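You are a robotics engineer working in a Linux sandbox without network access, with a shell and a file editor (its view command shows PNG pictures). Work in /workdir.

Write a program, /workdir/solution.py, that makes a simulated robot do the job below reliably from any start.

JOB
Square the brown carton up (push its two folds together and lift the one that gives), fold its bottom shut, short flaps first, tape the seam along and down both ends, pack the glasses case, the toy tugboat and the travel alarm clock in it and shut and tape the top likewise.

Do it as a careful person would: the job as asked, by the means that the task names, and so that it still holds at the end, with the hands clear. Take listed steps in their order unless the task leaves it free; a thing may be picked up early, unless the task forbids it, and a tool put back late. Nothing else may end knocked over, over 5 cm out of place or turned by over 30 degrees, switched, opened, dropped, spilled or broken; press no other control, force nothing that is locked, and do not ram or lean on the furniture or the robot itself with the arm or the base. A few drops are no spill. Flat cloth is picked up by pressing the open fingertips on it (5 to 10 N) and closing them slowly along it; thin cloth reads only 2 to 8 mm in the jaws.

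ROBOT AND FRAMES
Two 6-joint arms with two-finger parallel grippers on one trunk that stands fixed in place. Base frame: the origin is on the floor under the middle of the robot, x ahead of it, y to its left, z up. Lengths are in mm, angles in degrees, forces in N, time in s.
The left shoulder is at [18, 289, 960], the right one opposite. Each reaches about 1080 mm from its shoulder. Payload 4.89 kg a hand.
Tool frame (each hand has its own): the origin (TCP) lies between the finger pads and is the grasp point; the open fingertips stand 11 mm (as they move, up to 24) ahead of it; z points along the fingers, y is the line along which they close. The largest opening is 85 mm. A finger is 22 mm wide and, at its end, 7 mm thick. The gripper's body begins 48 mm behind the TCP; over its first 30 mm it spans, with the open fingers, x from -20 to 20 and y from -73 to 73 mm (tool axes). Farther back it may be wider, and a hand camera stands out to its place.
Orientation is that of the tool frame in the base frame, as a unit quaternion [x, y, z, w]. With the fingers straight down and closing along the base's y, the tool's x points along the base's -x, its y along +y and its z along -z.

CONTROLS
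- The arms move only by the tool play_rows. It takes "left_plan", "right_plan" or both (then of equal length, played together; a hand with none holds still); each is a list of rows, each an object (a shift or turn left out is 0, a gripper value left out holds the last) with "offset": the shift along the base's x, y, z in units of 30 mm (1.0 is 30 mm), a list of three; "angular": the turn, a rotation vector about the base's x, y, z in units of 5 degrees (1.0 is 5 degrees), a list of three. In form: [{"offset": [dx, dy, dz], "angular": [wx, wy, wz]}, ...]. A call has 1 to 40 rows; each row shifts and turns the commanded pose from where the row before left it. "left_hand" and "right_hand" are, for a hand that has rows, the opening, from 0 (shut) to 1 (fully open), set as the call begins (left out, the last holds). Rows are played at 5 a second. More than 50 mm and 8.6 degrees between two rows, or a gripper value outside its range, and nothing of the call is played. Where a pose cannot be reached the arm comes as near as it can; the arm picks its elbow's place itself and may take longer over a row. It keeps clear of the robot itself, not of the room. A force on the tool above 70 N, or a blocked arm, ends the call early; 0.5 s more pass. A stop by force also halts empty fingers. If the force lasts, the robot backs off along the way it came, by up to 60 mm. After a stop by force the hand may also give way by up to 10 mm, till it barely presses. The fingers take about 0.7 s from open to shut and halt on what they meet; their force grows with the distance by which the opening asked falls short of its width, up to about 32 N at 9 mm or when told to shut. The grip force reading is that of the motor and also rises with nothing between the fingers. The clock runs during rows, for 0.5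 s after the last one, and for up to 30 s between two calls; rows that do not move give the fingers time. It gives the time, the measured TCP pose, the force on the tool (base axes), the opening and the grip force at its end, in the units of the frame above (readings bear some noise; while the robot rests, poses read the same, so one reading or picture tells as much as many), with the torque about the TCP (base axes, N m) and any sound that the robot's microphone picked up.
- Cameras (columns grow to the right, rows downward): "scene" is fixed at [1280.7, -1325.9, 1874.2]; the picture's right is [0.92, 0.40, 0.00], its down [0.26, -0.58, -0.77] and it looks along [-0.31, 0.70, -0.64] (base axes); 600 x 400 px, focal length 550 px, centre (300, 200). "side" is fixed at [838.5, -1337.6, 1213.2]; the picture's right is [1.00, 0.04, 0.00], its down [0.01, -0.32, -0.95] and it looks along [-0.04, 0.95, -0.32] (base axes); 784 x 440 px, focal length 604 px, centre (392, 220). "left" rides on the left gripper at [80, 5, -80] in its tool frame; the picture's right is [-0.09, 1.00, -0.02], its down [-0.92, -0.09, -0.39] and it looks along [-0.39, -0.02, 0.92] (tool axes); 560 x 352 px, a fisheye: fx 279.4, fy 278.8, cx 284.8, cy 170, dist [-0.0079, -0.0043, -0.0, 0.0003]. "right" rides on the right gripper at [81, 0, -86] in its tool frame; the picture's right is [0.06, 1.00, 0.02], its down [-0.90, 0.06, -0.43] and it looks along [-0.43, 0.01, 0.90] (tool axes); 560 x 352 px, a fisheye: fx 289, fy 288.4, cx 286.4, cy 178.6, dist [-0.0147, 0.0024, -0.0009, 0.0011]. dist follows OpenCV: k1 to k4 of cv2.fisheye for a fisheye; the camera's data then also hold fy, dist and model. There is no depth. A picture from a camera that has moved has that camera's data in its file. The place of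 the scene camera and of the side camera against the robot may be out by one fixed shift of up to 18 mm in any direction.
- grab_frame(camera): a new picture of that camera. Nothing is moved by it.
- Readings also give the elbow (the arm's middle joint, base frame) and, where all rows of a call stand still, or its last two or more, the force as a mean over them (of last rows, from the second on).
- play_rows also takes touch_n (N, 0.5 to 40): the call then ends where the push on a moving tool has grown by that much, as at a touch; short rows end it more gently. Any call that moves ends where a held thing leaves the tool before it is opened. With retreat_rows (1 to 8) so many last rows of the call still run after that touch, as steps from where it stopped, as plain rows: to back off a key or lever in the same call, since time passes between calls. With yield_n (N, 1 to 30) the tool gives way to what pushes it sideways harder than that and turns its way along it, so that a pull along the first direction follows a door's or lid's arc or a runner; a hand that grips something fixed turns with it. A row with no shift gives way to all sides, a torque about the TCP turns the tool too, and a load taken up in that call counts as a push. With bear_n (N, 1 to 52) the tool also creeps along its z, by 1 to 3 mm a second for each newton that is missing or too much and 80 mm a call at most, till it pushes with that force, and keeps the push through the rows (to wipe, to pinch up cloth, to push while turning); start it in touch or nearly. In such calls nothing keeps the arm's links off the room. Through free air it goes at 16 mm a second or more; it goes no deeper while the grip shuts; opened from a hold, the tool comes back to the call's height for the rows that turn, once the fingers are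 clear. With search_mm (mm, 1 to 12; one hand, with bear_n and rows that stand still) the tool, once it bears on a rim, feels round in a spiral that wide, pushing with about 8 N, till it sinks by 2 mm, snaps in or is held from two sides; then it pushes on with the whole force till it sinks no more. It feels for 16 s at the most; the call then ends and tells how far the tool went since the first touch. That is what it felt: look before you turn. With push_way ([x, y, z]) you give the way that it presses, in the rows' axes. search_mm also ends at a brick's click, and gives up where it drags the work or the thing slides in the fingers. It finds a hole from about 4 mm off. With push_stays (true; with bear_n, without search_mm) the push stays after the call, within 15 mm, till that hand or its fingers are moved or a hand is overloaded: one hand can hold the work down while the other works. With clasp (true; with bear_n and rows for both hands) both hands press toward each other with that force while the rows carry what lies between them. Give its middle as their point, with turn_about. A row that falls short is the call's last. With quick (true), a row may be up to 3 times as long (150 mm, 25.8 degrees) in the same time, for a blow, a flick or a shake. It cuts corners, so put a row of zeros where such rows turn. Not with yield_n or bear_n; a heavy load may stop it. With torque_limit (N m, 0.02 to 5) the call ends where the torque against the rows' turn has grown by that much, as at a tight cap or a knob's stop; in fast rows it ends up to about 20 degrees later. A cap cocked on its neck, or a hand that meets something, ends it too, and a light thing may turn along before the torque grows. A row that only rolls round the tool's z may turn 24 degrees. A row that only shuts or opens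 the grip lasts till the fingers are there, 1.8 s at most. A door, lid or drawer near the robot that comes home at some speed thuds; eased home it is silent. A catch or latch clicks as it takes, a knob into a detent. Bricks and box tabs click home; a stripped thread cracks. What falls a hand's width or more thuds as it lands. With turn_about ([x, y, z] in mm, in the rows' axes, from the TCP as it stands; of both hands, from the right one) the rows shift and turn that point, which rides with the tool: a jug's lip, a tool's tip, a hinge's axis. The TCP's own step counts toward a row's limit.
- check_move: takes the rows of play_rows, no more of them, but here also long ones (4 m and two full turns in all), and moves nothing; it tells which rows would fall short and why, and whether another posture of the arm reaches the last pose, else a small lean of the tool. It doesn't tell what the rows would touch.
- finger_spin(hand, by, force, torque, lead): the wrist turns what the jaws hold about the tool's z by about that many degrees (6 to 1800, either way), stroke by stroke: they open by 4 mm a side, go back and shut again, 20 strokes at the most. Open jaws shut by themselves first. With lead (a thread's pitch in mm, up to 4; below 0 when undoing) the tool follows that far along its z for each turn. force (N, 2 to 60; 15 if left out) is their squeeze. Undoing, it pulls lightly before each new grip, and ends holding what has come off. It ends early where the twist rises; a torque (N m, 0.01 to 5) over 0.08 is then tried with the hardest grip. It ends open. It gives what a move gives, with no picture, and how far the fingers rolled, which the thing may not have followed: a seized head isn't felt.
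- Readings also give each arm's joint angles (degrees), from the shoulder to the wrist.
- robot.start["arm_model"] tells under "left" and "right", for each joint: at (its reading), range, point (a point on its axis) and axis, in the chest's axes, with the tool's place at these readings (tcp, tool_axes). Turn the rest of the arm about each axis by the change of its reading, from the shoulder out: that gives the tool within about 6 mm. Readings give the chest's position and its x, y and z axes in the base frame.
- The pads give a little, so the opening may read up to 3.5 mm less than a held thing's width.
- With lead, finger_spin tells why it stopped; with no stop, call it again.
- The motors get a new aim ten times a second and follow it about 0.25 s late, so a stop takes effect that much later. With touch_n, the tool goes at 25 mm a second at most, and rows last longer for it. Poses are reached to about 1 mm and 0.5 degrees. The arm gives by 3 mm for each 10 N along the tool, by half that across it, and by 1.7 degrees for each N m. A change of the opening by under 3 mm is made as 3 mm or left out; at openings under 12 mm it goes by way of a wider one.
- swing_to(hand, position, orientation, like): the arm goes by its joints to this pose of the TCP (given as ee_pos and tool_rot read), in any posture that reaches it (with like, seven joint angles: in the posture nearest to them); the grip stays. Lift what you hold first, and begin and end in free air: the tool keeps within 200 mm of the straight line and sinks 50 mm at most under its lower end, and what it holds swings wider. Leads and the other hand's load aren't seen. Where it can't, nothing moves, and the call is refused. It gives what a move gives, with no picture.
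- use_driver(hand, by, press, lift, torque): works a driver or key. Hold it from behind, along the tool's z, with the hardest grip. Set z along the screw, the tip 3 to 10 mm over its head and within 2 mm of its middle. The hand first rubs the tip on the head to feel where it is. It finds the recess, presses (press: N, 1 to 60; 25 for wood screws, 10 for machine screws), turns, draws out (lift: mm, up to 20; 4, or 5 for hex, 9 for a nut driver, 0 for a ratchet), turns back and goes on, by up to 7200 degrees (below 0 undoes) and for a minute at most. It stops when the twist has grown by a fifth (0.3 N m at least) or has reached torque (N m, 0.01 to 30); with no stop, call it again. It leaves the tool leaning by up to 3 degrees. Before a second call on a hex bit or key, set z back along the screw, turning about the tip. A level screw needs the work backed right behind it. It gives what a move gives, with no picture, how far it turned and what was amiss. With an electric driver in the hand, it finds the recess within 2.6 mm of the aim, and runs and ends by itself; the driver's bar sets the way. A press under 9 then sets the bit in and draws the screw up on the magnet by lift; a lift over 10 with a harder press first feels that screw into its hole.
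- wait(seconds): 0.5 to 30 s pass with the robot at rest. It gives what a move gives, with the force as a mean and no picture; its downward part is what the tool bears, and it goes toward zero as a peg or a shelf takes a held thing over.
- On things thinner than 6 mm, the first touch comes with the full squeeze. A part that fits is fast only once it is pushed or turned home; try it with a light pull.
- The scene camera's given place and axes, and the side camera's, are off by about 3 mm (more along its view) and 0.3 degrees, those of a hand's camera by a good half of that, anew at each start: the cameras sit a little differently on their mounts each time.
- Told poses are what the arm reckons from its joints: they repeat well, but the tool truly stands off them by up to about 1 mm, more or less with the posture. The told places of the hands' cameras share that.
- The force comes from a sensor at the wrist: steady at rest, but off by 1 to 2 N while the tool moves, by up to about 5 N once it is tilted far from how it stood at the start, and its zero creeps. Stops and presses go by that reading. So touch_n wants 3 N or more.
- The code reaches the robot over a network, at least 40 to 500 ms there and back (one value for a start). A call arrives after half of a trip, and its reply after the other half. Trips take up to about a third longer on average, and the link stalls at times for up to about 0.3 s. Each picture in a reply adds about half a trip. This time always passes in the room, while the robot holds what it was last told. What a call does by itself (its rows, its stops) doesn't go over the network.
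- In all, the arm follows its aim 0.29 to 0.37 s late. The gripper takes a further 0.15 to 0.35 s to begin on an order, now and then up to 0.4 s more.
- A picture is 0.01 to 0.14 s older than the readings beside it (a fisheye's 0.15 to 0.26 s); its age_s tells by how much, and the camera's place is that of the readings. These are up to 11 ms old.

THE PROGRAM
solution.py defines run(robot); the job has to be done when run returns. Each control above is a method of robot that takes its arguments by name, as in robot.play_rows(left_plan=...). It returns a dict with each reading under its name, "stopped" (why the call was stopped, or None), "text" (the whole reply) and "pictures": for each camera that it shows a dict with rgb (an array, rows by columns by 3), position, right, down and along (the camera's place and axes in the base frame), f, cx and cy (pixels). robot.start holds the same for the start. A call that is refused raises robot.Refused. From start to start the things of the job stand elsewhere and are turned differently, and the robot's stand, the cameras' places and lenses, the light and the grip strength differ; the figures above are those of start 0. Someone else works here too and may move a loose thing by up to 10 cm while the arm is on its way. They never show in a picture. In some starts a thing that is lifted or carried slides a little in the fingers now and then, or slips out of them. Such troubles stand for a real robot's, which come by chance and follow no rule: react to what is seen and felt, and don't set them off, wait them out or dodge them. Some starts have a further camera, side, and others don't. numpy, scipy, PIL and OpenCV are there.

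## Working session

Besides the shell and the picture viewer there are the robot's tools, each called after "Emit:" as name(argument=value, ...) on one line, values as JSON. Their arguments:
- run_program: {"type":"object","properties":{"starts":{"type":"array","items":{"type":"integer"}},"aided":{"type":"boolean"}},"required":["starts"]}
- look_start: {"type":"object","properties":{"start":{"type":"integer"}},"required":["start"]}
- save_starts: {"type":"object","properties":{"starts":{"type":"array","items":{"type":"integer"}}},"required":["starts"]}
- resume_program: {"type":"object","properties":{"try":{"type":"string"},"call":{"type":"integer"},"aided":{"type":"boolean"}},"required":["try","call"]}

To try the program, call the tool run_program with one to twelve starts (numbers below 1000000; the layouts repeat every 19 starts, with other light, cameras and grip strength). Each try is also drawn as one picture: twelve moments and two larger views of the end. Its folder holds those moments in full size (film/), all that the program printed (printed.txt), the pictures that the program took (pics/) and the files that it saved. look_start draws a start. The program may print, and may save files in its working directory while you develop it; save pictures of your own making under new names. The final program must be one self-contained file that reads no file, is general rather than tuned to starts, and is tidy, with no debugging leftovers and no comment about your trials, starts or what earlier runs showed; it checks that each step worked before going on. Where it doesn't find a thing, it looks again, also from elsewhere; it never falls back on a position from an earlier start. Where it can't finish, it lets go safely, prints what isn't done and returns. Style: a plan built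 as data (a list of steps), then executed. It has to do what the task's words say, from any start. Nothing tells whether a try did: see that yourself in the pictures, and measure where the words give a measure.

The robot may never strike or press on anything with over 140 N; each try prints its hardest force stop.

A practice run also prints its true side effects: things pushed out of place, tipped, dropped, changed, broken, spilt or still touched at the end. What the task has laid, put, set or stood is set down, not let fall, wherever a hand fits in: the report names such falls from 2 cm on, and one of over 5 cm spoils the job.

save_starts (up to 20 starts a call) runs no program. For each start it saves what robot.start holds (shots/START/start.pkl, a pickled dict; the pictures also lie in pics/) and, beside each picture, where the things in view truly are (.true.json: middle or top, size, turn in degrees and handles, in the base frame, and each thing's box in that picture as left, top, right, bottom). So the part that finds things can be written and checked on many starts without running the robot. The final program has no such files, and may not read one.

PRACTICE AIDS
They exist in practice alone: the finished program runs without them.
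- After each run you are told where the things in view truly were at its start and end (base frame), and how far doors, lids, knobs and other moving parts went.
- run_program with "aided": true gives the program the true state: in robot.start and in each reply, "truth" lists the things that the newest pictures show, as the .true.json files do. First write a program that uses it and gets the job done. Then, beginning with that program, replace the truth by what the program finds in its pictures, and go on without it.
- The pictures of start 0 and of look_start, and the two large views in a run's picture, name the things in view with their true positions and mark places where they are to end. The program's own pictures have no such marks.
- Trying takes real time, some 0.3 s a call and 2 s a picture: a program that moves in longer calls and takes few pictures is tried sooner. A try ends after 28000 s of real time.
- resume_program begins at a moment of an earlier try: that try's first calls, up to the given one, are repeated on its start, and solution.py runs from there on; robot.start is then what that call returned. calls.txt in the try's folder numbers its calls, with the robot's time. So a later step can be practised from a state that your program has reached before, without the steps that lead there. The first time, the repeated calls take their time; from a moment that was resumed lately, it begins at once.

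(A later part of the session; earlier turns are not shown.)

```bash
cd /workdir && ls && wc -l src/*.py dev/*.py
```

```text
bak
cam.py
crop.py
data
dev
dry.py
gunpos.py
kine.sh
last.sh
lg.sh
mk.sh
mont.py
pics
pr.sh
res.py
runs
shots
solution.py
src
start0
tmp
   104 src/a_geometry.py
   154 src/b_arm.py
   124 src/c_motion.py
   205 src/d_vision.py
    73 src/e_things.py
   220 src/f_moves.py
   175 src/g_bench.py
   162 src/h_worker.py
   356 src/i_steps.py
    50 dev/col.py
    33 dev/col_stats.py
    30 dev/cvis.py
     9 dev/data.py
    63 dev/dbg.py
    18 dev/e1.py
    32 dev/e10.py
    16 dev/e11.py
    26 dev/e12.py
    21 dev/e13.py
    14 dev/e14.py
    10 dev/e15.py
    43 dev/e16.py
    15 dev/e17.py
    20 dev/e2.py
    25 dev/e3.py
    25 dev/e4.py
    40 dev/e5.py
     7 dev/e6.py
    14 dev/e7.py
    34 dev/e8.py
    16 dev/e9.py
     9 dev/ed.py
    34 dev/fake.py
    25 dev/flap.py
    13 dev/g2.py
    17 dev/gun.py
    49 dev/kin.py
    57 dev/kine.py
    94 dev/lib0.py
    60 dev/off.py
     1 dev/r.py
     1 dev/r2.py
    35 dev/sq.py
    26 dev/top.py
    20 dev/turn.py
    16 dev/vis2.py
    37 dev/vis_test.py
    11 dev/x.py
  2639 total
```

```bash
cd /workdir && cat src/a_geometry.py src/b_arm.py
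```

```text
"""Squares up a flat carton, tapes its bottom, packs three things into it and tapes its top.

Lengths are in mm, angles in degrees, forces in N. Poses are 4 x 4 matrices in the robot's base frame.
"""
import collections
import itertools
import math
import re

import cv2
import numpy as np
from scipy.optimize import minimize
from scipy.spatial.transform import Rotation


class Trouble(Exception):
    """A step could not be done, or its check failed."""


# ---------------------------------------------------------------- poses

X, Y, Z = np.eye(3)
HANDS = ('left', 'right')
OTHER = {'left': 'right', 'right': 'left'}


def sin(degrees):
    return np.sin(np.radians(degrees))


def cos(degrees):
    return np.cos(np.radians(degrees))


def unit(vector):
    return np.asarray(vector, float) / np.linalg.norm(vector)


def frame(origin=(0, 0, 0), axes=np.eye(3)):
    pose = np.eye(4)
    pose[:3, :3], pose[:3, 3] = axes, origin
    return pose


def turn(axis, degrees):
    return frame(axes=Rotation.from_rotvec(unit(axis) * math.radians(degrees)).as_matrix())


def turn_about(point, axis, degrees):
    return frame(point) @ turn(axis, degrees) @ frame(-point)


def placed(x, y, z, yaw):
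    return frame((x, y, z)) @ turn(Z, yaw)


def moved(pose, by):
    return frame(by) @ pose


def inv(pose):
    return np.linalg.inv(pose)


def apply(pose, points):
    return np.asarray(points, float) @ pose[:3, :3].T + pose[:3, 3]


def spread(poses, points):
    """The points as each of many poses places them."""
    return poses[..., None, :3, 3] + points @ np.swapaxes(poses[..., :3, :3], -1, -2)


def yaw_of(pose):
    return math.degrees(math.atan2(pose[1, 0], pose[0, 0]))


def wrap(degrees, period=360):
    return (degrees + period / 2) % period - period / 2


def distance(a, b):
    """How far two poses are apart, as a length and an angle."""
    return np.linalg.norm(a[:3, 3] - b[:3, 3]), math.degrees(Rotation.from_matrix(a[:3, :3].T @ b[:3, :3]).magnitude())


def between(a, b, count):
    """count poses on the straight way from a to b, b included."""
    spin = Rotation.from_matrix(b[:3, :3] @ a[:3, :3].T).as_rotvec()
    return [frame(a[:3, 3] + (b - a)[:3, 3] * t, Rotation.from_rotvec(spin * t).as_matrix() @ a[:3, :3])
            for t in np.arange(1, count + 1) / count]


def tool_at(point, back, camera, contact=(0, 0, 0)):
    """Tool pose with its point `contact` at `point`, the wrist toward `back` and the camera toward `camera`."""
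    z = -unit(back)
    x = unit(camera - z * (camera @ z))
    return frame(point, np.column_stack([x, np.cross(z, x), z])) @ frame(-np.asarray(contact, float))


def leaning(toward, degrees):
    return Z * cos(degrees) + toward * sin(degrees)


# ---------------------------------------------------------------- arm model

MIRROR = {'left': -1, 'right': 1}
LIMITS = np.array([[-120, 120], [-80, 108], [5, 161], [-62, 269], [12, 166], [-171, 171]], float)
UPPER_ARM, FOREARM, OFFSET, LINK, HAND = 425.0, 392.2, 134.0, 100.0, 242.0
STROKE = 85.0
BODY = [(frame((30, 0, 772)), np.array([140, 550, 25])), (frame((-80, 0, 1300)), np.array([30, 30, 600]))]
ROOT, MIDDLE, FAR_END, RIDING = slice(0, 11), slice(11, 24), slice(25, None), slice(35, None)
MOVING, LINKS = slice(8, None), slice(8, 35)
OWN_MARGIN = 22.0
NOTHING = np.zeros((0, 4))


def shoulder(hand):
    return np.array([60.0, -420.0 * MIRROR[hand], 960.0])


def skeleton(hand, q):
    """Lateral axis, elbow, two wrist centres and tool pose for joint angles q (..., 6)."""
    m = MIRROR[hand]
    q1, q2, q3, q4, q5, q6 = np.moveaxis(np.asarray(q, float)[..., None], -2, 0)
    ahead = cos(q1) * X + sin(m * q1) * Y
    lateral = m * np.cross(Z, ahead)
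    elbow = shoulder(hand) + UPPER_ARM * (sin(q2) * ahead + cos(q2) * Z)
    wrist = elbow + FOREARM * (sin(q2 + q3) * ahead + cos(q2 + q3) * Z)
    pitch = q2 + q3 - q4
    link = cos(pitch) * ahead - sin(pitch) * Z
    z = lateral * cos(q5) - (sin(pitch) * ahead + cos(pitch) * Z) * sin(q5)
    x = -link * cos(q6) - np.cross(z, link) * sin(m * q6)
    hub = wrist + OFFSET * lateral + LINK * link
    pose = np.zeros(z.shape[:-1] + (4, 4))
    pose[..., :3, :], pose[..., 3, 3] = np.stack([x, np.cross(z, x), z, hub + HAND * z], -1), 1
    return lateral, elbow, wrist, hub, pose


def joints_for(hand, poses):
    """Joint angles (elbow up) for tool poses; NaN where a pose is too far."""
    poses, m = np.asarray(poses), MIRROR[hand]
    x, z = poses[..., :3, 0], poses[..., :3, 2]
    d = poses[..., :3, 3] - HAND * z - shoulder(hand)
    with np.errstate(invalid='ignore'):
        r = np.sqrt(d[..., 0] ** 2 + d[..., 1] ** 2 - OFFSET ** 2)
        heading = np.arctan2(d[..., 1], d[..., 0]) - np.arctan2(m * OFFSET, r)
        ahead = np.stack([np.cos(heading), np.sin(heading), 0 * heading], -1)
        q5 = np.arccos(np.clip(m * (np.cross(Z, ahead) * z).sum(-1), -1, 1))
        pitch = np.arctan2(-(z * ahead).sum(-1), -z[..., 2])
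        link = np.cos(pitch)[..., None] * ahead - np.sin(pitch)[..., None] * Z
        r, h = r - LINK * np.cos(pitch), d[..., 2] + LINK * np.sin(pitch)
        q3 = np.arccos((r ** 2 + h ** 2 - UPPER_ARM ** 2 - FOREARM ** 2) / (2 * UPPER_ARM * FOREARM))
        q2 = np.arctan2(r, h) - np.arctan2(FOREARM * np.sin(q3), UPPER_ARM + FOREARM * np.cos(q3))
        q6 = m * np.arctan2((np.cross(x, link) * z).sum(-1), -(link * x).sum(-1))
        q = np.degrees(np.stack([m * heading, q2, q3, q2 + q3 - pitch, q5, q6], -1))
        q[..., 3] = (q[..., 3] + 76) % 360 - 76
    return q


def joint_room(q):
    """Degrees left to the nearest joint limit; negative where a pose can't be reached."""
    return np.nan_to_num(np.minimum(q - LIMITS[:, 0], LIMITS[:, 1] - q), nan=-99).min(-1)


def fingertip(opening):
    """How far the fingertips stand ahead of the TCP."""
    return float(np.interp(opening, [0, 29, 51, 68, 85], [24.5, 24, 21, 17, 11]))


def hand_balls(opening):
    """Spheres (x, y, z, radius) over the gripper and its camera, in the tool frame."""
    half, tip, knuckle = opening / 2, fingertip(opening), 44 + opening * 0.15
    finger = [(half + 3, tip - 10, 11), (half + 6, tip - 28, 14), (half + 12, tip - 46, 19),
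              (knuckle, -55, 21), (knuckle - 4, -80, 21)]
    return np.array([(0, 0, -72, 28), (0, 0, -105, 40), (0, 0, -140, 41), (-36, 0, -102, 28), (82, 0, -98, 32),
                     (55, 0, -118, 22)] + [(0, side * y, z, r) for y, z, r in finger for side in (-1, 1)], float)


def arm_balls(hand, q, riding):
    """Centres (..., n, 3) and radii of spheres along an arm and on what rides with its tool."""
    n, elbow, wrist, hub, pose = skeleton(hand, q)
    top, z, bend = shoulder(hand) + 0 * n, pose[..., :3, 2], wrist + OFFSET * n
    links = [(top - 110 * Z, top + 10 * Z, 3, 66), (top + 80 * n, top + 150 * n, 2, 66),
             (top + 138 * n, elbow + 138 * n, 8, 54), (elbow + 20 * n, elbow + 150 * n, 3, 64),
             (elbow + 7 * n, wrist + 7 * n, 9, 44), (wrist - 15 * n, bend, 4, 46),
             (bend - 0.15 * (hub - bend), hub, 3, 46), (hub - 20 * z, hub + 70 * z, 3, 45)]
    centres = np.stack([a + (b - a) * t for a, b, count, _ in links for t in np.linspace(0, 1, count)], -2)
    radii = [radius for _, _, count, radius in links for _ in range(count)]
    return np.concatenate([centres, spread(pose, riding[:, :3])], -2), np.concatenate([radii, riding[:, 3]])


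def part(balls, which):
    return balls[0][..., which, :], balls[1][which]


def box_gap(balls, box):
    (centres, radii), (pose, half) = balls, box
    d = np.abs((centres - pose[:3, 3]) @ pose[:3, :3]) - half
    return (np.linalg.norm(np.maximum(d, 0), axis=-1) + np.minimum(d.max(-1), 0) - radii).min(-1)


def ball_gap(one, two):
    a, b = one[0], two[0]
    square = (a * a).sum(-1)[..., :, None] + (b * b).sum(-1)[..., None, :] - 2 * a @ np.swapaxes(b, -1, -2)
    return (np.sqrt(np.maximum(square, 0)) - one[1][:, None] - two[1]).min((-1, -2))


def own_gap(balls):
    """Room between an arm's far end and the rest of the robot, less the margin its controller keeps."""
    end = part(balls, FAR_END)
    gaps = [ball_gap(end, part(balls, ROOT)), ball_gap(part(balls, RIDING), part(balls, MIDDLE))]
    return np.min(gaps + [box_gap(end, box) for box in BODY], 0) - OWN_MARGIN


def mutual_gap(one, two):
    """Room between the two arms; their links keep a margin that their hands need not."""
    return ball_gap(*[(centres, radii + OWN_MARGIN / 2 * (np.arange(len(radii)) < LINKS.stop)) for centres, radii in (one, two)])


def find_route(start, goal, is_free):
    """A short chain of joint postures from start to goal whose links are free (two random trees)."""
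    def is_open(a, b):
        return is_free(np.linspace(a, b, int(np.abs((b - a) * weight).max() / 1.5) + 2))

    def climb(tree, k):
        return [tree[k][0]] + (climb(tree, tree[k][1]) if k else [])

    weight = np.array([1, 1, 0.7, 0.4, 0.35, 0.25])
    random = np.random.default_rng(0)
    low = np.maximum(np.minimum(start, goal) - 45, LIMITS[:, 0])
    high = np.minimum(np.maximum(start, goal) + 45, LIMITS[:, 1])
    trees, chain = [[(start, 0)], [(goal, 0)]], [start, goal] if is_open(start, goal) else None
    for attempt in range(0 if chain else 2500):
        target, tips = random.uniform(low, high), []
        for tree in trees if attempt % 2 else trees[::-1]:
            k = int(np.argmin(np.linalg.norm((np.array([q for q, _ in tree]) - target) * weight, axis=1)))
            way = target - tree[k][0]
            if not tips:
                target = tree[k][0] + way * min(1, random.uniform(3, 20) / np.linalg.norm(way * weight))
            if is_open(tree[k][0], target):
                tree.append((target, k))
                tips.append(target)
            else:
                break
        if len(tips) == 2:
            chain = climb(trees[0], len(trees[0]) - 1)[::-1] + climb(trees[1], len(trees[1]) - 1)[1:]
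            break
    if chain is None:
        return None
    for _ in range(60 if len(chain) > 2 else 0):
        i, j = sorted(random.choice(len(chain) - 1, 2, replace=False))
        a, b = (chain[k] + (chain[k + 1] - chain[k]) * random.random() for k in (i, j))
        if is_open(a, b):
            chain[i + 1:j + 1] = [a, b]
    return chain
```

```bash
cd /workdir && cat src/c_motion.py src/d_vision.py src/e_things.py
```

```text
# ---------------------------------------------------------------- moving the arms

class Arms:
    """Drives both arms, and keeps them clear of each other, the table and the boxes in `things`."""

    def __init__(self, robot):
        self.robot = robot
        self.reply = robot.wait(seconds=0.5)
        self.aim = {hand: self.pose(hand) for hand in HANDS}
        self.load = {hand: NOTHING for hand in HANDS}
        self.table = None
        self.things = {}
        self.sounds = []

    def pose(self, hand):
        return frame(self.reply[hand + '_ee_pos'], Rotation.from_quat(self.reply[hand + '_tool_rot']).as_matrix())

    def joints(self, hand):
        return np.delete(np.array(self.reply[hand + '_joint angles'], float), 2)

    def opening(self, hand):
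        return self.reply[hand + '_opening']

    def force(self, hand):
        return np.array(self.reply.get(hand + '_mean force') or self.reply[hand + '_contact_force'], float)

    def forces(self):
        return {hand: self.force(hand) for hand in HANDS}

    def balls(self, hand, q=None, opening=None):
        riding = np.vstack([hand_balls(self.opening(hand) if opening is None else opening), self.load[hand]])
        return arm_balls(hand, self.joints(hand) if q is None else q, riding)

    def room_gap(self, balls, skip=()):
        moving = part(balls, MOVING)
        gaps = [box_gap(moving, box) for name, box in self.things.items() if name not in skip]
        return np.min(gaps + [(moving[0][..., 2] - moving[1]).min(-1) - self.table], 0)

    def gap(self, hand, q, skip=(), opening=None):
        balls = self.balls(hand, q, opening)
        return np.min([own_gap(balls), mutual_gap(balls, self.balls(OTHER[hand])), self.room_gap(balls, skip)], 0)

    def wait(self, seconds):
        self.reply = self.robot.wait(seconds=seconds)

    def play(self, ways, step=40, rest=2, grips=None, **options):
        """Moves hands together through their lists of poses. Returns whether a touch ended the move."""
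        ways = {hand: way if isinstance(way, list) else [way] for hand, way in ways.items()}
        rows = {hand: [self.aim[hand]] for hand in ways}
        for goals in zip(*ways.values()):
            spans = [distance(rows[hand][-1], goal) for hand, goal in zip(ways, goals)]
            count = max(max(1, math.ceil(length / step), math.ceil(angle / min(8, step / 2))) for length, angle in spans)
            for hand, goal in zip(ways, goals):
                rows[hand] += between(rows[hand][-1], goal, count)
        rows = {hand: poses[1:] + poses[-1:] * rest for hand, poses in rows.items()}
        while all(rows.values()):
            plans = {hand + '_plan': as_rows(self.aim[hand], poses[:40]) for hand, poses in rows.items()}
            openings = {hand + '_hand': width / STROKE for hand, width in (grips or {}).items()}
            self.reply = self.robot.play_rows(**plans, **openings, **options)
            self.sounds += re.findall('heard: (.*)', self.reply['text'])
            stop, short = self.reply['stopped'] or '', re.search('.*out of reach.*', self.reply['text'])
            for hand, poses in rows.items():
                self.aim[hand] = self.pose(hand) if stop or short else poses[:40][-1]
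            if short:
                raise Trouble(short.group())
            if 'held thing left' in stop and not any(len(self.load[hand]) for hand in ways):
                done = int(re.search(r'row (\d+)', stop).group(1)) - 1
                rows = {hand: between(self.aim[hand], poses[done], 3) + poses[done + 1:] for hand, poses in rows.items()}
            elif 'as much as was asked' in stop:
                return True
            elif stop:
                raise Trouble(stop)
            else:
                rows = {hand: poses[40:] for hand, poses in rows.items()}
        return False

    def shift(self, ways, **options):
        return self.play({hand: moved(self.aim[hand], by) for hand, by in ways.items()}, **options)

    def press(self, ways, force, stiffness, zero):
        """Edges hands along their ways until they push with about that force more than `zero`."""
        gone, step, slack = 0, 0, 0.4 + 0.08 * force
        for _ in range(24):
            missing = force - np.mean([(zero[hand] - self.force(hand)) @ way for hand, way in ways.items()])
            if -slack < missing < 0.4 + 0.08 * force:
                return
            if missing * step < 0:
                stiffness, slack = 1.4 * stiffness, 2 * slack
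            step = np.clip(missing / stiffness, -7, 7)
            gone += step
            if abs(gone) > 32:
                break
            self.shift({hand: step * way for hand, way in ways.items()}, step=3.5, rest=3)
        raise Trouble('the %s hand does not feel what it should press on' % ' and the '.join(ways))

    def grip(self, hand, width):
        self.play({hand: self.aim[hand]}, rest=6, grips={hand: width})

    def travel(self, hand, goal, opening=None, skip=(), margin=25):
        """Takes one hand through free air to a pose; the other arm stays where it is."""
        start, end = self.joints(hand), joints_for(hand, goal)
        if joint_room(end) < 0:
            raise Trouble('the %s hand cannot reach %s' % (hand, goal[:3, 3].round()))
        widest = max(self.opening(hand), opening or 0)
        ends = self.gap(hand, np.array([start, end]), skip, widest)
        if ends[1] < 0:
            raise Trouble('there is no room for the %s arm at %s' % (hand, goal[:3, 3].round()))

        def is_free(q):
            away = np.abs(q[:, None] - [start, end]).max(-1)
            return np.all(self.gap(hand, q, skip, widest) > np.minimum((ends - 2 + 0.6 * away).min(-1), margin))

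        chain = find_route(start, end, is_free)
        if chain is None:
            raise Trouble('the %s arm finds no way to %s' % (hand, goal[:3, 3].round()))
        postures = [q for a, b in zip(chain, chain[1:]) for q in np.linspace(a, b, int(np.abs(b - a).max() / 4) + 2)[1:]]
        way = list(skeleton(hand, np.array(postures))[-1][:-1]) + [goal]
        self.play({hand: way}, step=45, grips=None if opening is None else {hand: opening})


def as_rows(start, poses):
    return [{'offset': ((b - a)[:3, 3] / 30).tolist(),
             'angular': (Rotation.from_matrix(b[:3, :3] @ a[:3, :3].T).as_rotvec(degrees=True) / 5).tolist()}
            for a, b in zip([start] + poses, poses)]


# ---------------------------------------------------------------- seeing

AHEAD = (700, 0)
Fit = collections.namedtuple('Fit', 'pose quality cover')


def prism(outline, low, high):
    return np.array([(x, y, z) for x, y in outline for z in (low, high)], float)


def block(*spans):
    return np.array(list(itertools.product(*spans)), float)


def circle(x, y, radius):
    return [(x + radius * cos(a), y + radius * sin(a)) for a in range(0, 360, 20)]


def corners(box):
    return apply(box[0], block(*[(-h, h) for h in box[1]]))


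class Sight:
    """A hand camera's picture, cast onto a rectangle of a plane and divided into cells."""

    def __init__(self, shot, plane, half, cell=2.0):
        picture, (centres, radii) = shot
        self.plane, self.half, self.cell = plane, np.array(half[:2], float), cell
        self.eye = apply(inv(plane), picture['position'])
        u, v = np.meshgrid(*[np.arange(-h, h, cell, dtype=np.float32) for h in self.half])
        self.points = apply(plane, np.stack([u, v, 0 * u], -1))
        rays = self.points - picture['position']
        rays /= np.linalg.norm(rays, axis=-1, keepdims=True)
        x, y, z = (rays @ picture[axis] for axis in ('right', 'down', 'along'))
        angle = np.arctan2(np.hypot(x, y), z)
        scale = angle * np.polyval([*picture['dist'][::-1], 1], angle ** 2) / (np.hypot(x, y) + 1e-9)
        column = np.float32(picture['cx'] - 0.5 + picture['f'] * scale * x)
        row = np.float32(picture['cy'] - 0.5 + picture['fy'] * scale * y)
        height, width = picture['rgb'].shape[:2]
        self.seen = (angle < 0.93) & (column > 1) & (column < width - 2) & (row > 1) & (row < height - 2)
        self.colour = np.log(cv2.remap(np.float32(picture['rgb']), column, row, cv2.INTER_LINEAR) + 4)
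        toward = centres - picture['position']
        tangent = (toward ** 2).sum(-1) - radii ** 2
        behind = (rays[::3, ::3] @ toward[tangent > 0].T > np.sqrt(tangent[tangent > 0])).any(-1)
        self.seen &= cv2.resize(np.uint8(behind), self.seen.shape[::-1]) == 0

    def cast(self, points):
        """Outline, in cells, of a convex body as it appears on the plane."""
        local = apply(inv(self.plane), points) - self.eye
        flat = self.eye[:2] + local[:, :2] * (self.eye[2] / np.maximum(-local[:, 2:], 20))
        return cv2.convexHull(np.float32((flat + self.half) / self.cell))[:, 0]

    def covered(self, bodies):
        return filled(map(self.cast, bodies), self.seen.shape)

    def balance(self, where=True):
        """Takes the table's grey, as it appears in `where`, for neutral."""
        dull = self.seen & where & (np.ptp(self.colour, axis=-1) < 0.33)
        if dull.sum() > 200:
            grey = np.median(self.colour[dull], 0)
            near = dull & (np.ptp(self.colour - grey, axis=-1) < 0.12) & (np.abs(self.colour - grey)[..., 1] < 0.35)
            self.colour = self.colour - (np.median(self.colour[near], 0) if near.any() else grey)
        return self

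    def shows(self, tint):
        """For each cell, from -1 (surely not of this tint) over 0 (unseen, or white) to 1 (surely so)."""
        r, g, b = np.moveaxis(self.colour, -1, 0)
        white = np.minimum(b - 0.35, 0.25 - np.abs(r - b))
        margin = {'blue': lambda: b - r - 0.22,
                  'red': lambda: np.minimum(r - 2 * g + b - 0.15, r - g - 0.33),
                  'yellow': lambda: np.minimum(g - b - 0.25, 2 * g - r - b - 0.2),
                  'brown': lambda: np.minimum(r - b - 0.2, 0.5 - r + g),
                  'white': lambda: white,
                  'light': lambda: np.maximum(r, g) - 0.35,
                  'grey': lambda: np.minimum(2 * (0.12 - np.ptp(self.colour, axis=-1)), 0.3 - g)}[tint]()
        return np.float32(np.clip(margin / 0.1, np.clip(white / 0.1, -1, 0), 1) * self.seen)


def filled(outlines, shape):
    mask = np.zeros(shape, np.uint8)
    for outline in outlines:
        cv2.fillConvexPoly(mask, np.int32(16 * outline), 1, shift=4)
    return mask > 0


def enclosed(values, outlines):
    """Sum of a map within the union of convex outlines."""
    points = np.vstack(outlines)
    low, high = np.clip([points.min(0) - 1, points.max(0) + 2], 0, values.shape[::-1]).astype(int)
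    window = values[low[1]:high[1], low[0]:high[0]]
    return float(window[filled([outline - low for outline in outlines], window.shape)].sum()) if window.size else 0


def fit(sights, tint, bodies, guesses, posed):
    """Finds the pose, posed(x, y, angle), in which convex bodies cover their tint best."""
    def pose_of(p):
        return posed(p[0], p[1], math.degrees(p[2] / size))

    def cost(p):
        there = [apply(pose_of(p), body) for body in bodies]
        return -sum(enclosed(values, [sight.cast(body) for body in there]) for sight, values in zip(sights, maps))

    def descend(p, reach, within):
        simplex = np.vstack([p, p + reach * np.eye(3)])
        return minimize(cost, p, method='Nelder-Mead', options={'initial_simplex': simplex, 'xatol': within, 'fatol': 1e9}).x

    size = np.abs(np.vstack(bodies)[:, :2]).max()
    maps = [cv2.GaussianBlur(sight.shows(tint), (0, 0), min(size / 30, 4)) for sight in sights]
    starts = sorted((np.array([x, y, math.radians(yaw) * size]) for x, y, yaw in guesses), key=cost)[:4]
    best = descend(min((descend(p, size / 5, 2) for p in starts), key=cost), 3, 0.1)
    return Fit(pose_of(best), likeness(sights, tint, bodies, pose_of(best)), -cost(best))


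def likeness(sights, tint, bodies, pose):
    """From 0 to 1: how much of the bodies' outline is seen, with their tint within it and none without."""
    inside, outside, rim = [], [], 0
    for sight in sights:
        values = sight.shows(tint)
        mask, brush = np.uint8(sight.covered([apply(pose, body) for body in bodies])), np.ones((3, 3), np.uint8)
        inner = cv2.erode(mask, brush, iterations=2) > cv2.erode(mask, brush, iterations=5)
        outer = cv2.dilate(mask, brush, iterations=5) > cv2.dilate(mask, brush, iterations=2)
        inside += list(values[inner & (values != 0)] > 0)
        outside += list(values[outer & sight.seen] <= 0)
        rim = max(rim, np.count_nonzero(values[inner]) / max(inner.sum(), 1))
    return np.mean(inside or 0) * np.mean(outside or 0) * math.sqrt(rim)


def doubt(sights, tint, bodies):
    """From -1 to 1: how much better bodies would cover their tint if they lay a finger's width aside, or nowhere."""
    def gain(others):
        changes = np.concatenate([(values * (sight.covered(others) * 1 - mask)).ravel()
                                  for sight, values, mask in zip(sights, maps, masks)])
        return changes.sum() / (np.abs(changes).sum() + 60)

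    maps, masks = [sight.shows(tint) for sight in sights], [sight.covered(bodies) for sight in sights]
    return max([gain([])] + [gain([body + (x, y, 0) for body in bodies]) for x, y in circle(0, 0, 18)[::2]])


def search(sights, tint, bodies):
    """Tries the bodies on each patch of their tint that has about the right size; returns the best fit."""
    middle = (bodies[-1].min(0) + bodies[-1].max(0)) / 2
    footprint = sum(cv2.contourArea(cv2.convexHull(np.float32(body[:, :2]))) for body in bodies)
    spots = []
    for sight in sights:
        solid = cv2.morphologyEx(np.uint8(sight.shows(tint) > 0), cv2.MORPH_OPEN, np.ones((3, 3), np.uint8))
        _, _, stats, centres = cv2.connectedComponentsWithStats(solid)
        for area, centre in zip(stats[1:, 4] * sight.cell ** 2, centres[1:] * sight.cell - sight.half):
            spot = centre + (sight.eye[:2] - centre) * middle[2] / sight.eye[2]
            if 0.08 < area / footprint < 6 and all(np.linalg.norm(spot - other) > 25 for other in spots):
                spots.append(spot)
    fits = [fit(sights, tint, bodies, [(*(spot - apply(turn(Z, yaw), middle)[:2]), yaw) for yaw in range(0, 360, 20)],
                lambda x, y, yaw: sights[0].plane @ placed(x, y, 0, yaw)) for spot in spots]
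    return max(fits, key=lambda found: found.quality, default=Fit(None, 0, 0))


def table_level(shots):
    """Height of the level plane on which two pictures agree best."""
    def agreement(z):
        sights = [Sight(shot, frame((*AHEAD, z)), (300, 400), 5) for shot in shots]
        one, two = (np.tanh(30 * (cv2.GaussianBlur(sight.colour, (0, 0), 1) - cv2.GaussianBlur(sight.colour, (0, 0), 2)).sum(-1))
                    for sight in sights)
        both = cv2.erode(np.uint8(sights[0].seen & sights[1].seen), np.ones((9, 9), np.uint8)) > 0
        return (one * two)[both].sum() / math.sqrt((one ** 2)[both].sum() * (two ** 2)[both].sum() + 1e-9)

    rough = max(range(620, 840, 15), key=agreement)
    return float(max(range(rough - 10, rough + 11, 2), key=agreement))


def table_outline(shots, level):
    """Pose and half sizes of the rectangle that holds the table's grey and has sharp edges."""
    def best_run(values):
        sums = np.concatenate([[0], np.cumsum(values)])
        end = int(np.argmax(sums - np.minimum.accumulate(sums)))
        return slice(int(np.argmin(sums[:end + 1])), end)

    def sharpest(grey, sharp, at, inward):
        return max(((sharp[k] @ (grey[k + 3 * inward] > 0), k) for k in range(at - 5 * inward, at + 28 * inward, inward)
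                    if 3 <= k < 397), default=(0, at))

    def rectangle(yaw):
        grey, sharp = (cv2.warpAffine(m, cv2.getRotationMatrix2D((200, 200), yaw, 1), (400, 400)) for m in (votes, edges))
        rows = slice(170, 230)
        for _ in range(4):
            columns = best_run(grey[rows].sum(0))
            rows = best_run(grey[:, columns].sum(1))
        strength, sides = np.array([sharpest(grey[rows].T, sharp[rows].T, columns.start, 1),
                                    sharpest(grey[:, columns], sharp[:, columns], rows.start, 1),
                                    sharpest(grey[rows].T, sharp[rows].T, columns.stop, -1),
                                    sharpest(grey[:, columns], sharp[:, columns], rows.stop, -1)]).T
        low, high = (sides.reshape(2, 2) - 200) * 5
        score = grey[rows, columns].sum() + 3 * strength.sum()
        return score, plane @ turn(Z, yaw) @ frame((*(low + high) / 2, 0)), (high - low) / 2

    plane = frame((*AHEAD, level))
    sights = [Sight(shot, plane, (1000, 1000), 5) for shot in shots]
    for sight in sights:
        sight.seen &= ~sight.covered([corners(BODY[0])])
        sight.balance(np.linalg.norm(sight.points[..., :2] - AHEAD, axis=-1) < 250)
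    agreed, seen = sum(sight.shows('grey') > 0 for sight in sights), sum(sight.seen * 1 for sight in sights)
    votes = np.float32(np.where(agreed > 0.6 * seen, np.minimum(seen, 2) / 2, np.where(seen > 0, -0.4, -0.05)))
    edges = np.float32(sum(np.tanh(8 * np.sqrt(np.square(np.gradient(sight.colour, axis=(0, 1))).sum((0, 3)))) * sight.seen
                           for sight in sights))
    return max((rectangle(yaw) for yaw in np.arange(0, 90, 0.5)), key=lambda found: found[0])[1:]


# ---------------------------------------------------------------- the things, each in a frame that lies on the table

Shape = collections.namedtuple('Shape', 'name tint bodies bounds balls', defaults=[NOTHING])
CARTON, GUN, CASE, BOAT, CLOCK, LEAFLET = 'carton', 'tape gun', 'glasses case', 'toy tugboat', 'alarm clock', 'leaflet'
GOODS = (CASE, BOAT, CLOCK)
HALF_LENGTH, HALF_WIDTH, HALF_HEIGHT, FLAP = 113.75, 78.5, 50.0, 74.0
AJAR = 45.0
ROLLER = np.array([141.5, -50.5, 29])


def card(*bodies):
    points = np.vstack(bodies)
    return Shape(CARTON, 'brown', list(bodies), np.column_stack([points.min(0), points.max(0)]))


def lying(near, far):
    return card(block((-HALF_LENGTH, HALF_LENGTH), (-near, far), (0, 2 * HALF_WIDTH)))


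def standing(middle, short=0, near=0, far=None):
    """The carton with its middle at that height; its upper short flaps, and the long ones at -y and +y, are folded by these angles."""
    def flap(out, hinge, half, angle):
        return np.array([out * hinge + np.cross(Z, out) * along + Z * rim + leaning(-out, angle) * up
                         for along in (-half, half) for up in (0, FLAP)])

    rim = middle + HALF_HEIGHT
    return card(*[flap(out, HALF_LENGTH, HALF_WIDTH - 5, short) - 4 * Z for out in (-X, X)],
                flap(-Y, HALF_WIDTH, HALF_LENGTH - 5, near), flap(Y, HALF_WIDTH, HALF_LENGTH - 5, near if far is None else far),
                block((-HALF_LENGTH, HALF_LENGTH), (-HALF_WIDTH, HALF_WIDTH), (0, rim)))


def closed(middle):
    """The carton with its upper flaps down; its bounds leave them room to spring back."""
    return standing(middle, 90, 90)._replace(bounds=standing(middle, 90, AJAR).bounds)


def small(name, tint, size, outline, low, high):
    """A thing to be packed. Its tint shows within an outline, of which the half at +y is given, between two heights."""
    x, y, z = np.array(size) / 2
    body = prism([(u, side * v) for u, v in outline for side in (-1, 1)], low, high)
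    return Shape(name, tint, [body], ((-x, x), (-y, y), (0, 2 * z)),
                 block(np.array([-1, 0, 1]) * max(x - y, 0), [0], [z], [max(y, z) + 6]))


FLAT = card(block((-185, 185), (-123, 123), (2, 9)))._replace(
    balls=block(np.linspace(-185, 185, 13), np.linspace(-123, 123, 9), [5], [0]))
LABEL = block((25, 125), (-30, 30), [8])
TAPE_ROLL = prism(circle(38, 10, 55) + circle(141, -50, 14), 0, 56)
HUB = prism(circle(36.5, 10, 36), 54, 55)
TAPE_GUN = Shape(GUN, 'red', [block((-153, -26), (-26, -6), (13, 46)), HUB], ((-154, 154), (-63, 63), (0, 58)),
                 np.array([(x, y, 29, 34) for x, y in circle(38, 10, 23)[::3] + [(95, -20), (130, -40)]]
                          + [(x, -16, 29, 22) for x in (-50, -90, -132)]))
SHAPES = [
    Shape(LEAFLET, 'light', [np.array([(x, y, z) for x in (-210, 210) for y, z in ((-96, 0), (40, 265))], float)],
          ((-210, 210), (-96, 96), (0, 265))),
    TAPE_GUN,
    FLAT,
    small(CASE, 'blue', (140, 52, 32), [(-70, 18), (-62, 26), (62, 26), (70, 18)], 4, 28),
    small(CASE, 'blue', (140, 32, 52), [(-69, 14), (69, 14)], 4, 48),
    small(BOAT, 'red', (92, 42, 44), [(-46, 14), (-36, 21), (15, 21), (46, 0)], 6, 22),
    small(BOAT, 'red', (92, 60, 42), [(-44, 11), (44, 11)], 2, 40),
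    small(CLOCK, 'yellow', (30, 56, 54), [(-14, 27), (14, 27)], 3, 49),
    small(CLOCK, 'yellow', (54, 56, 30), [(-26, 27), (26, 27)], 2, 28)]


def box_around(pose, bounds):
    return pose @ frame(np.mean(bounds, 1)), np.ptp(bounds, axis=1) / 2


def grip_width(shape):
    return 22 if shape.name == GUN else 2 * shape.bounds[1][1]
```

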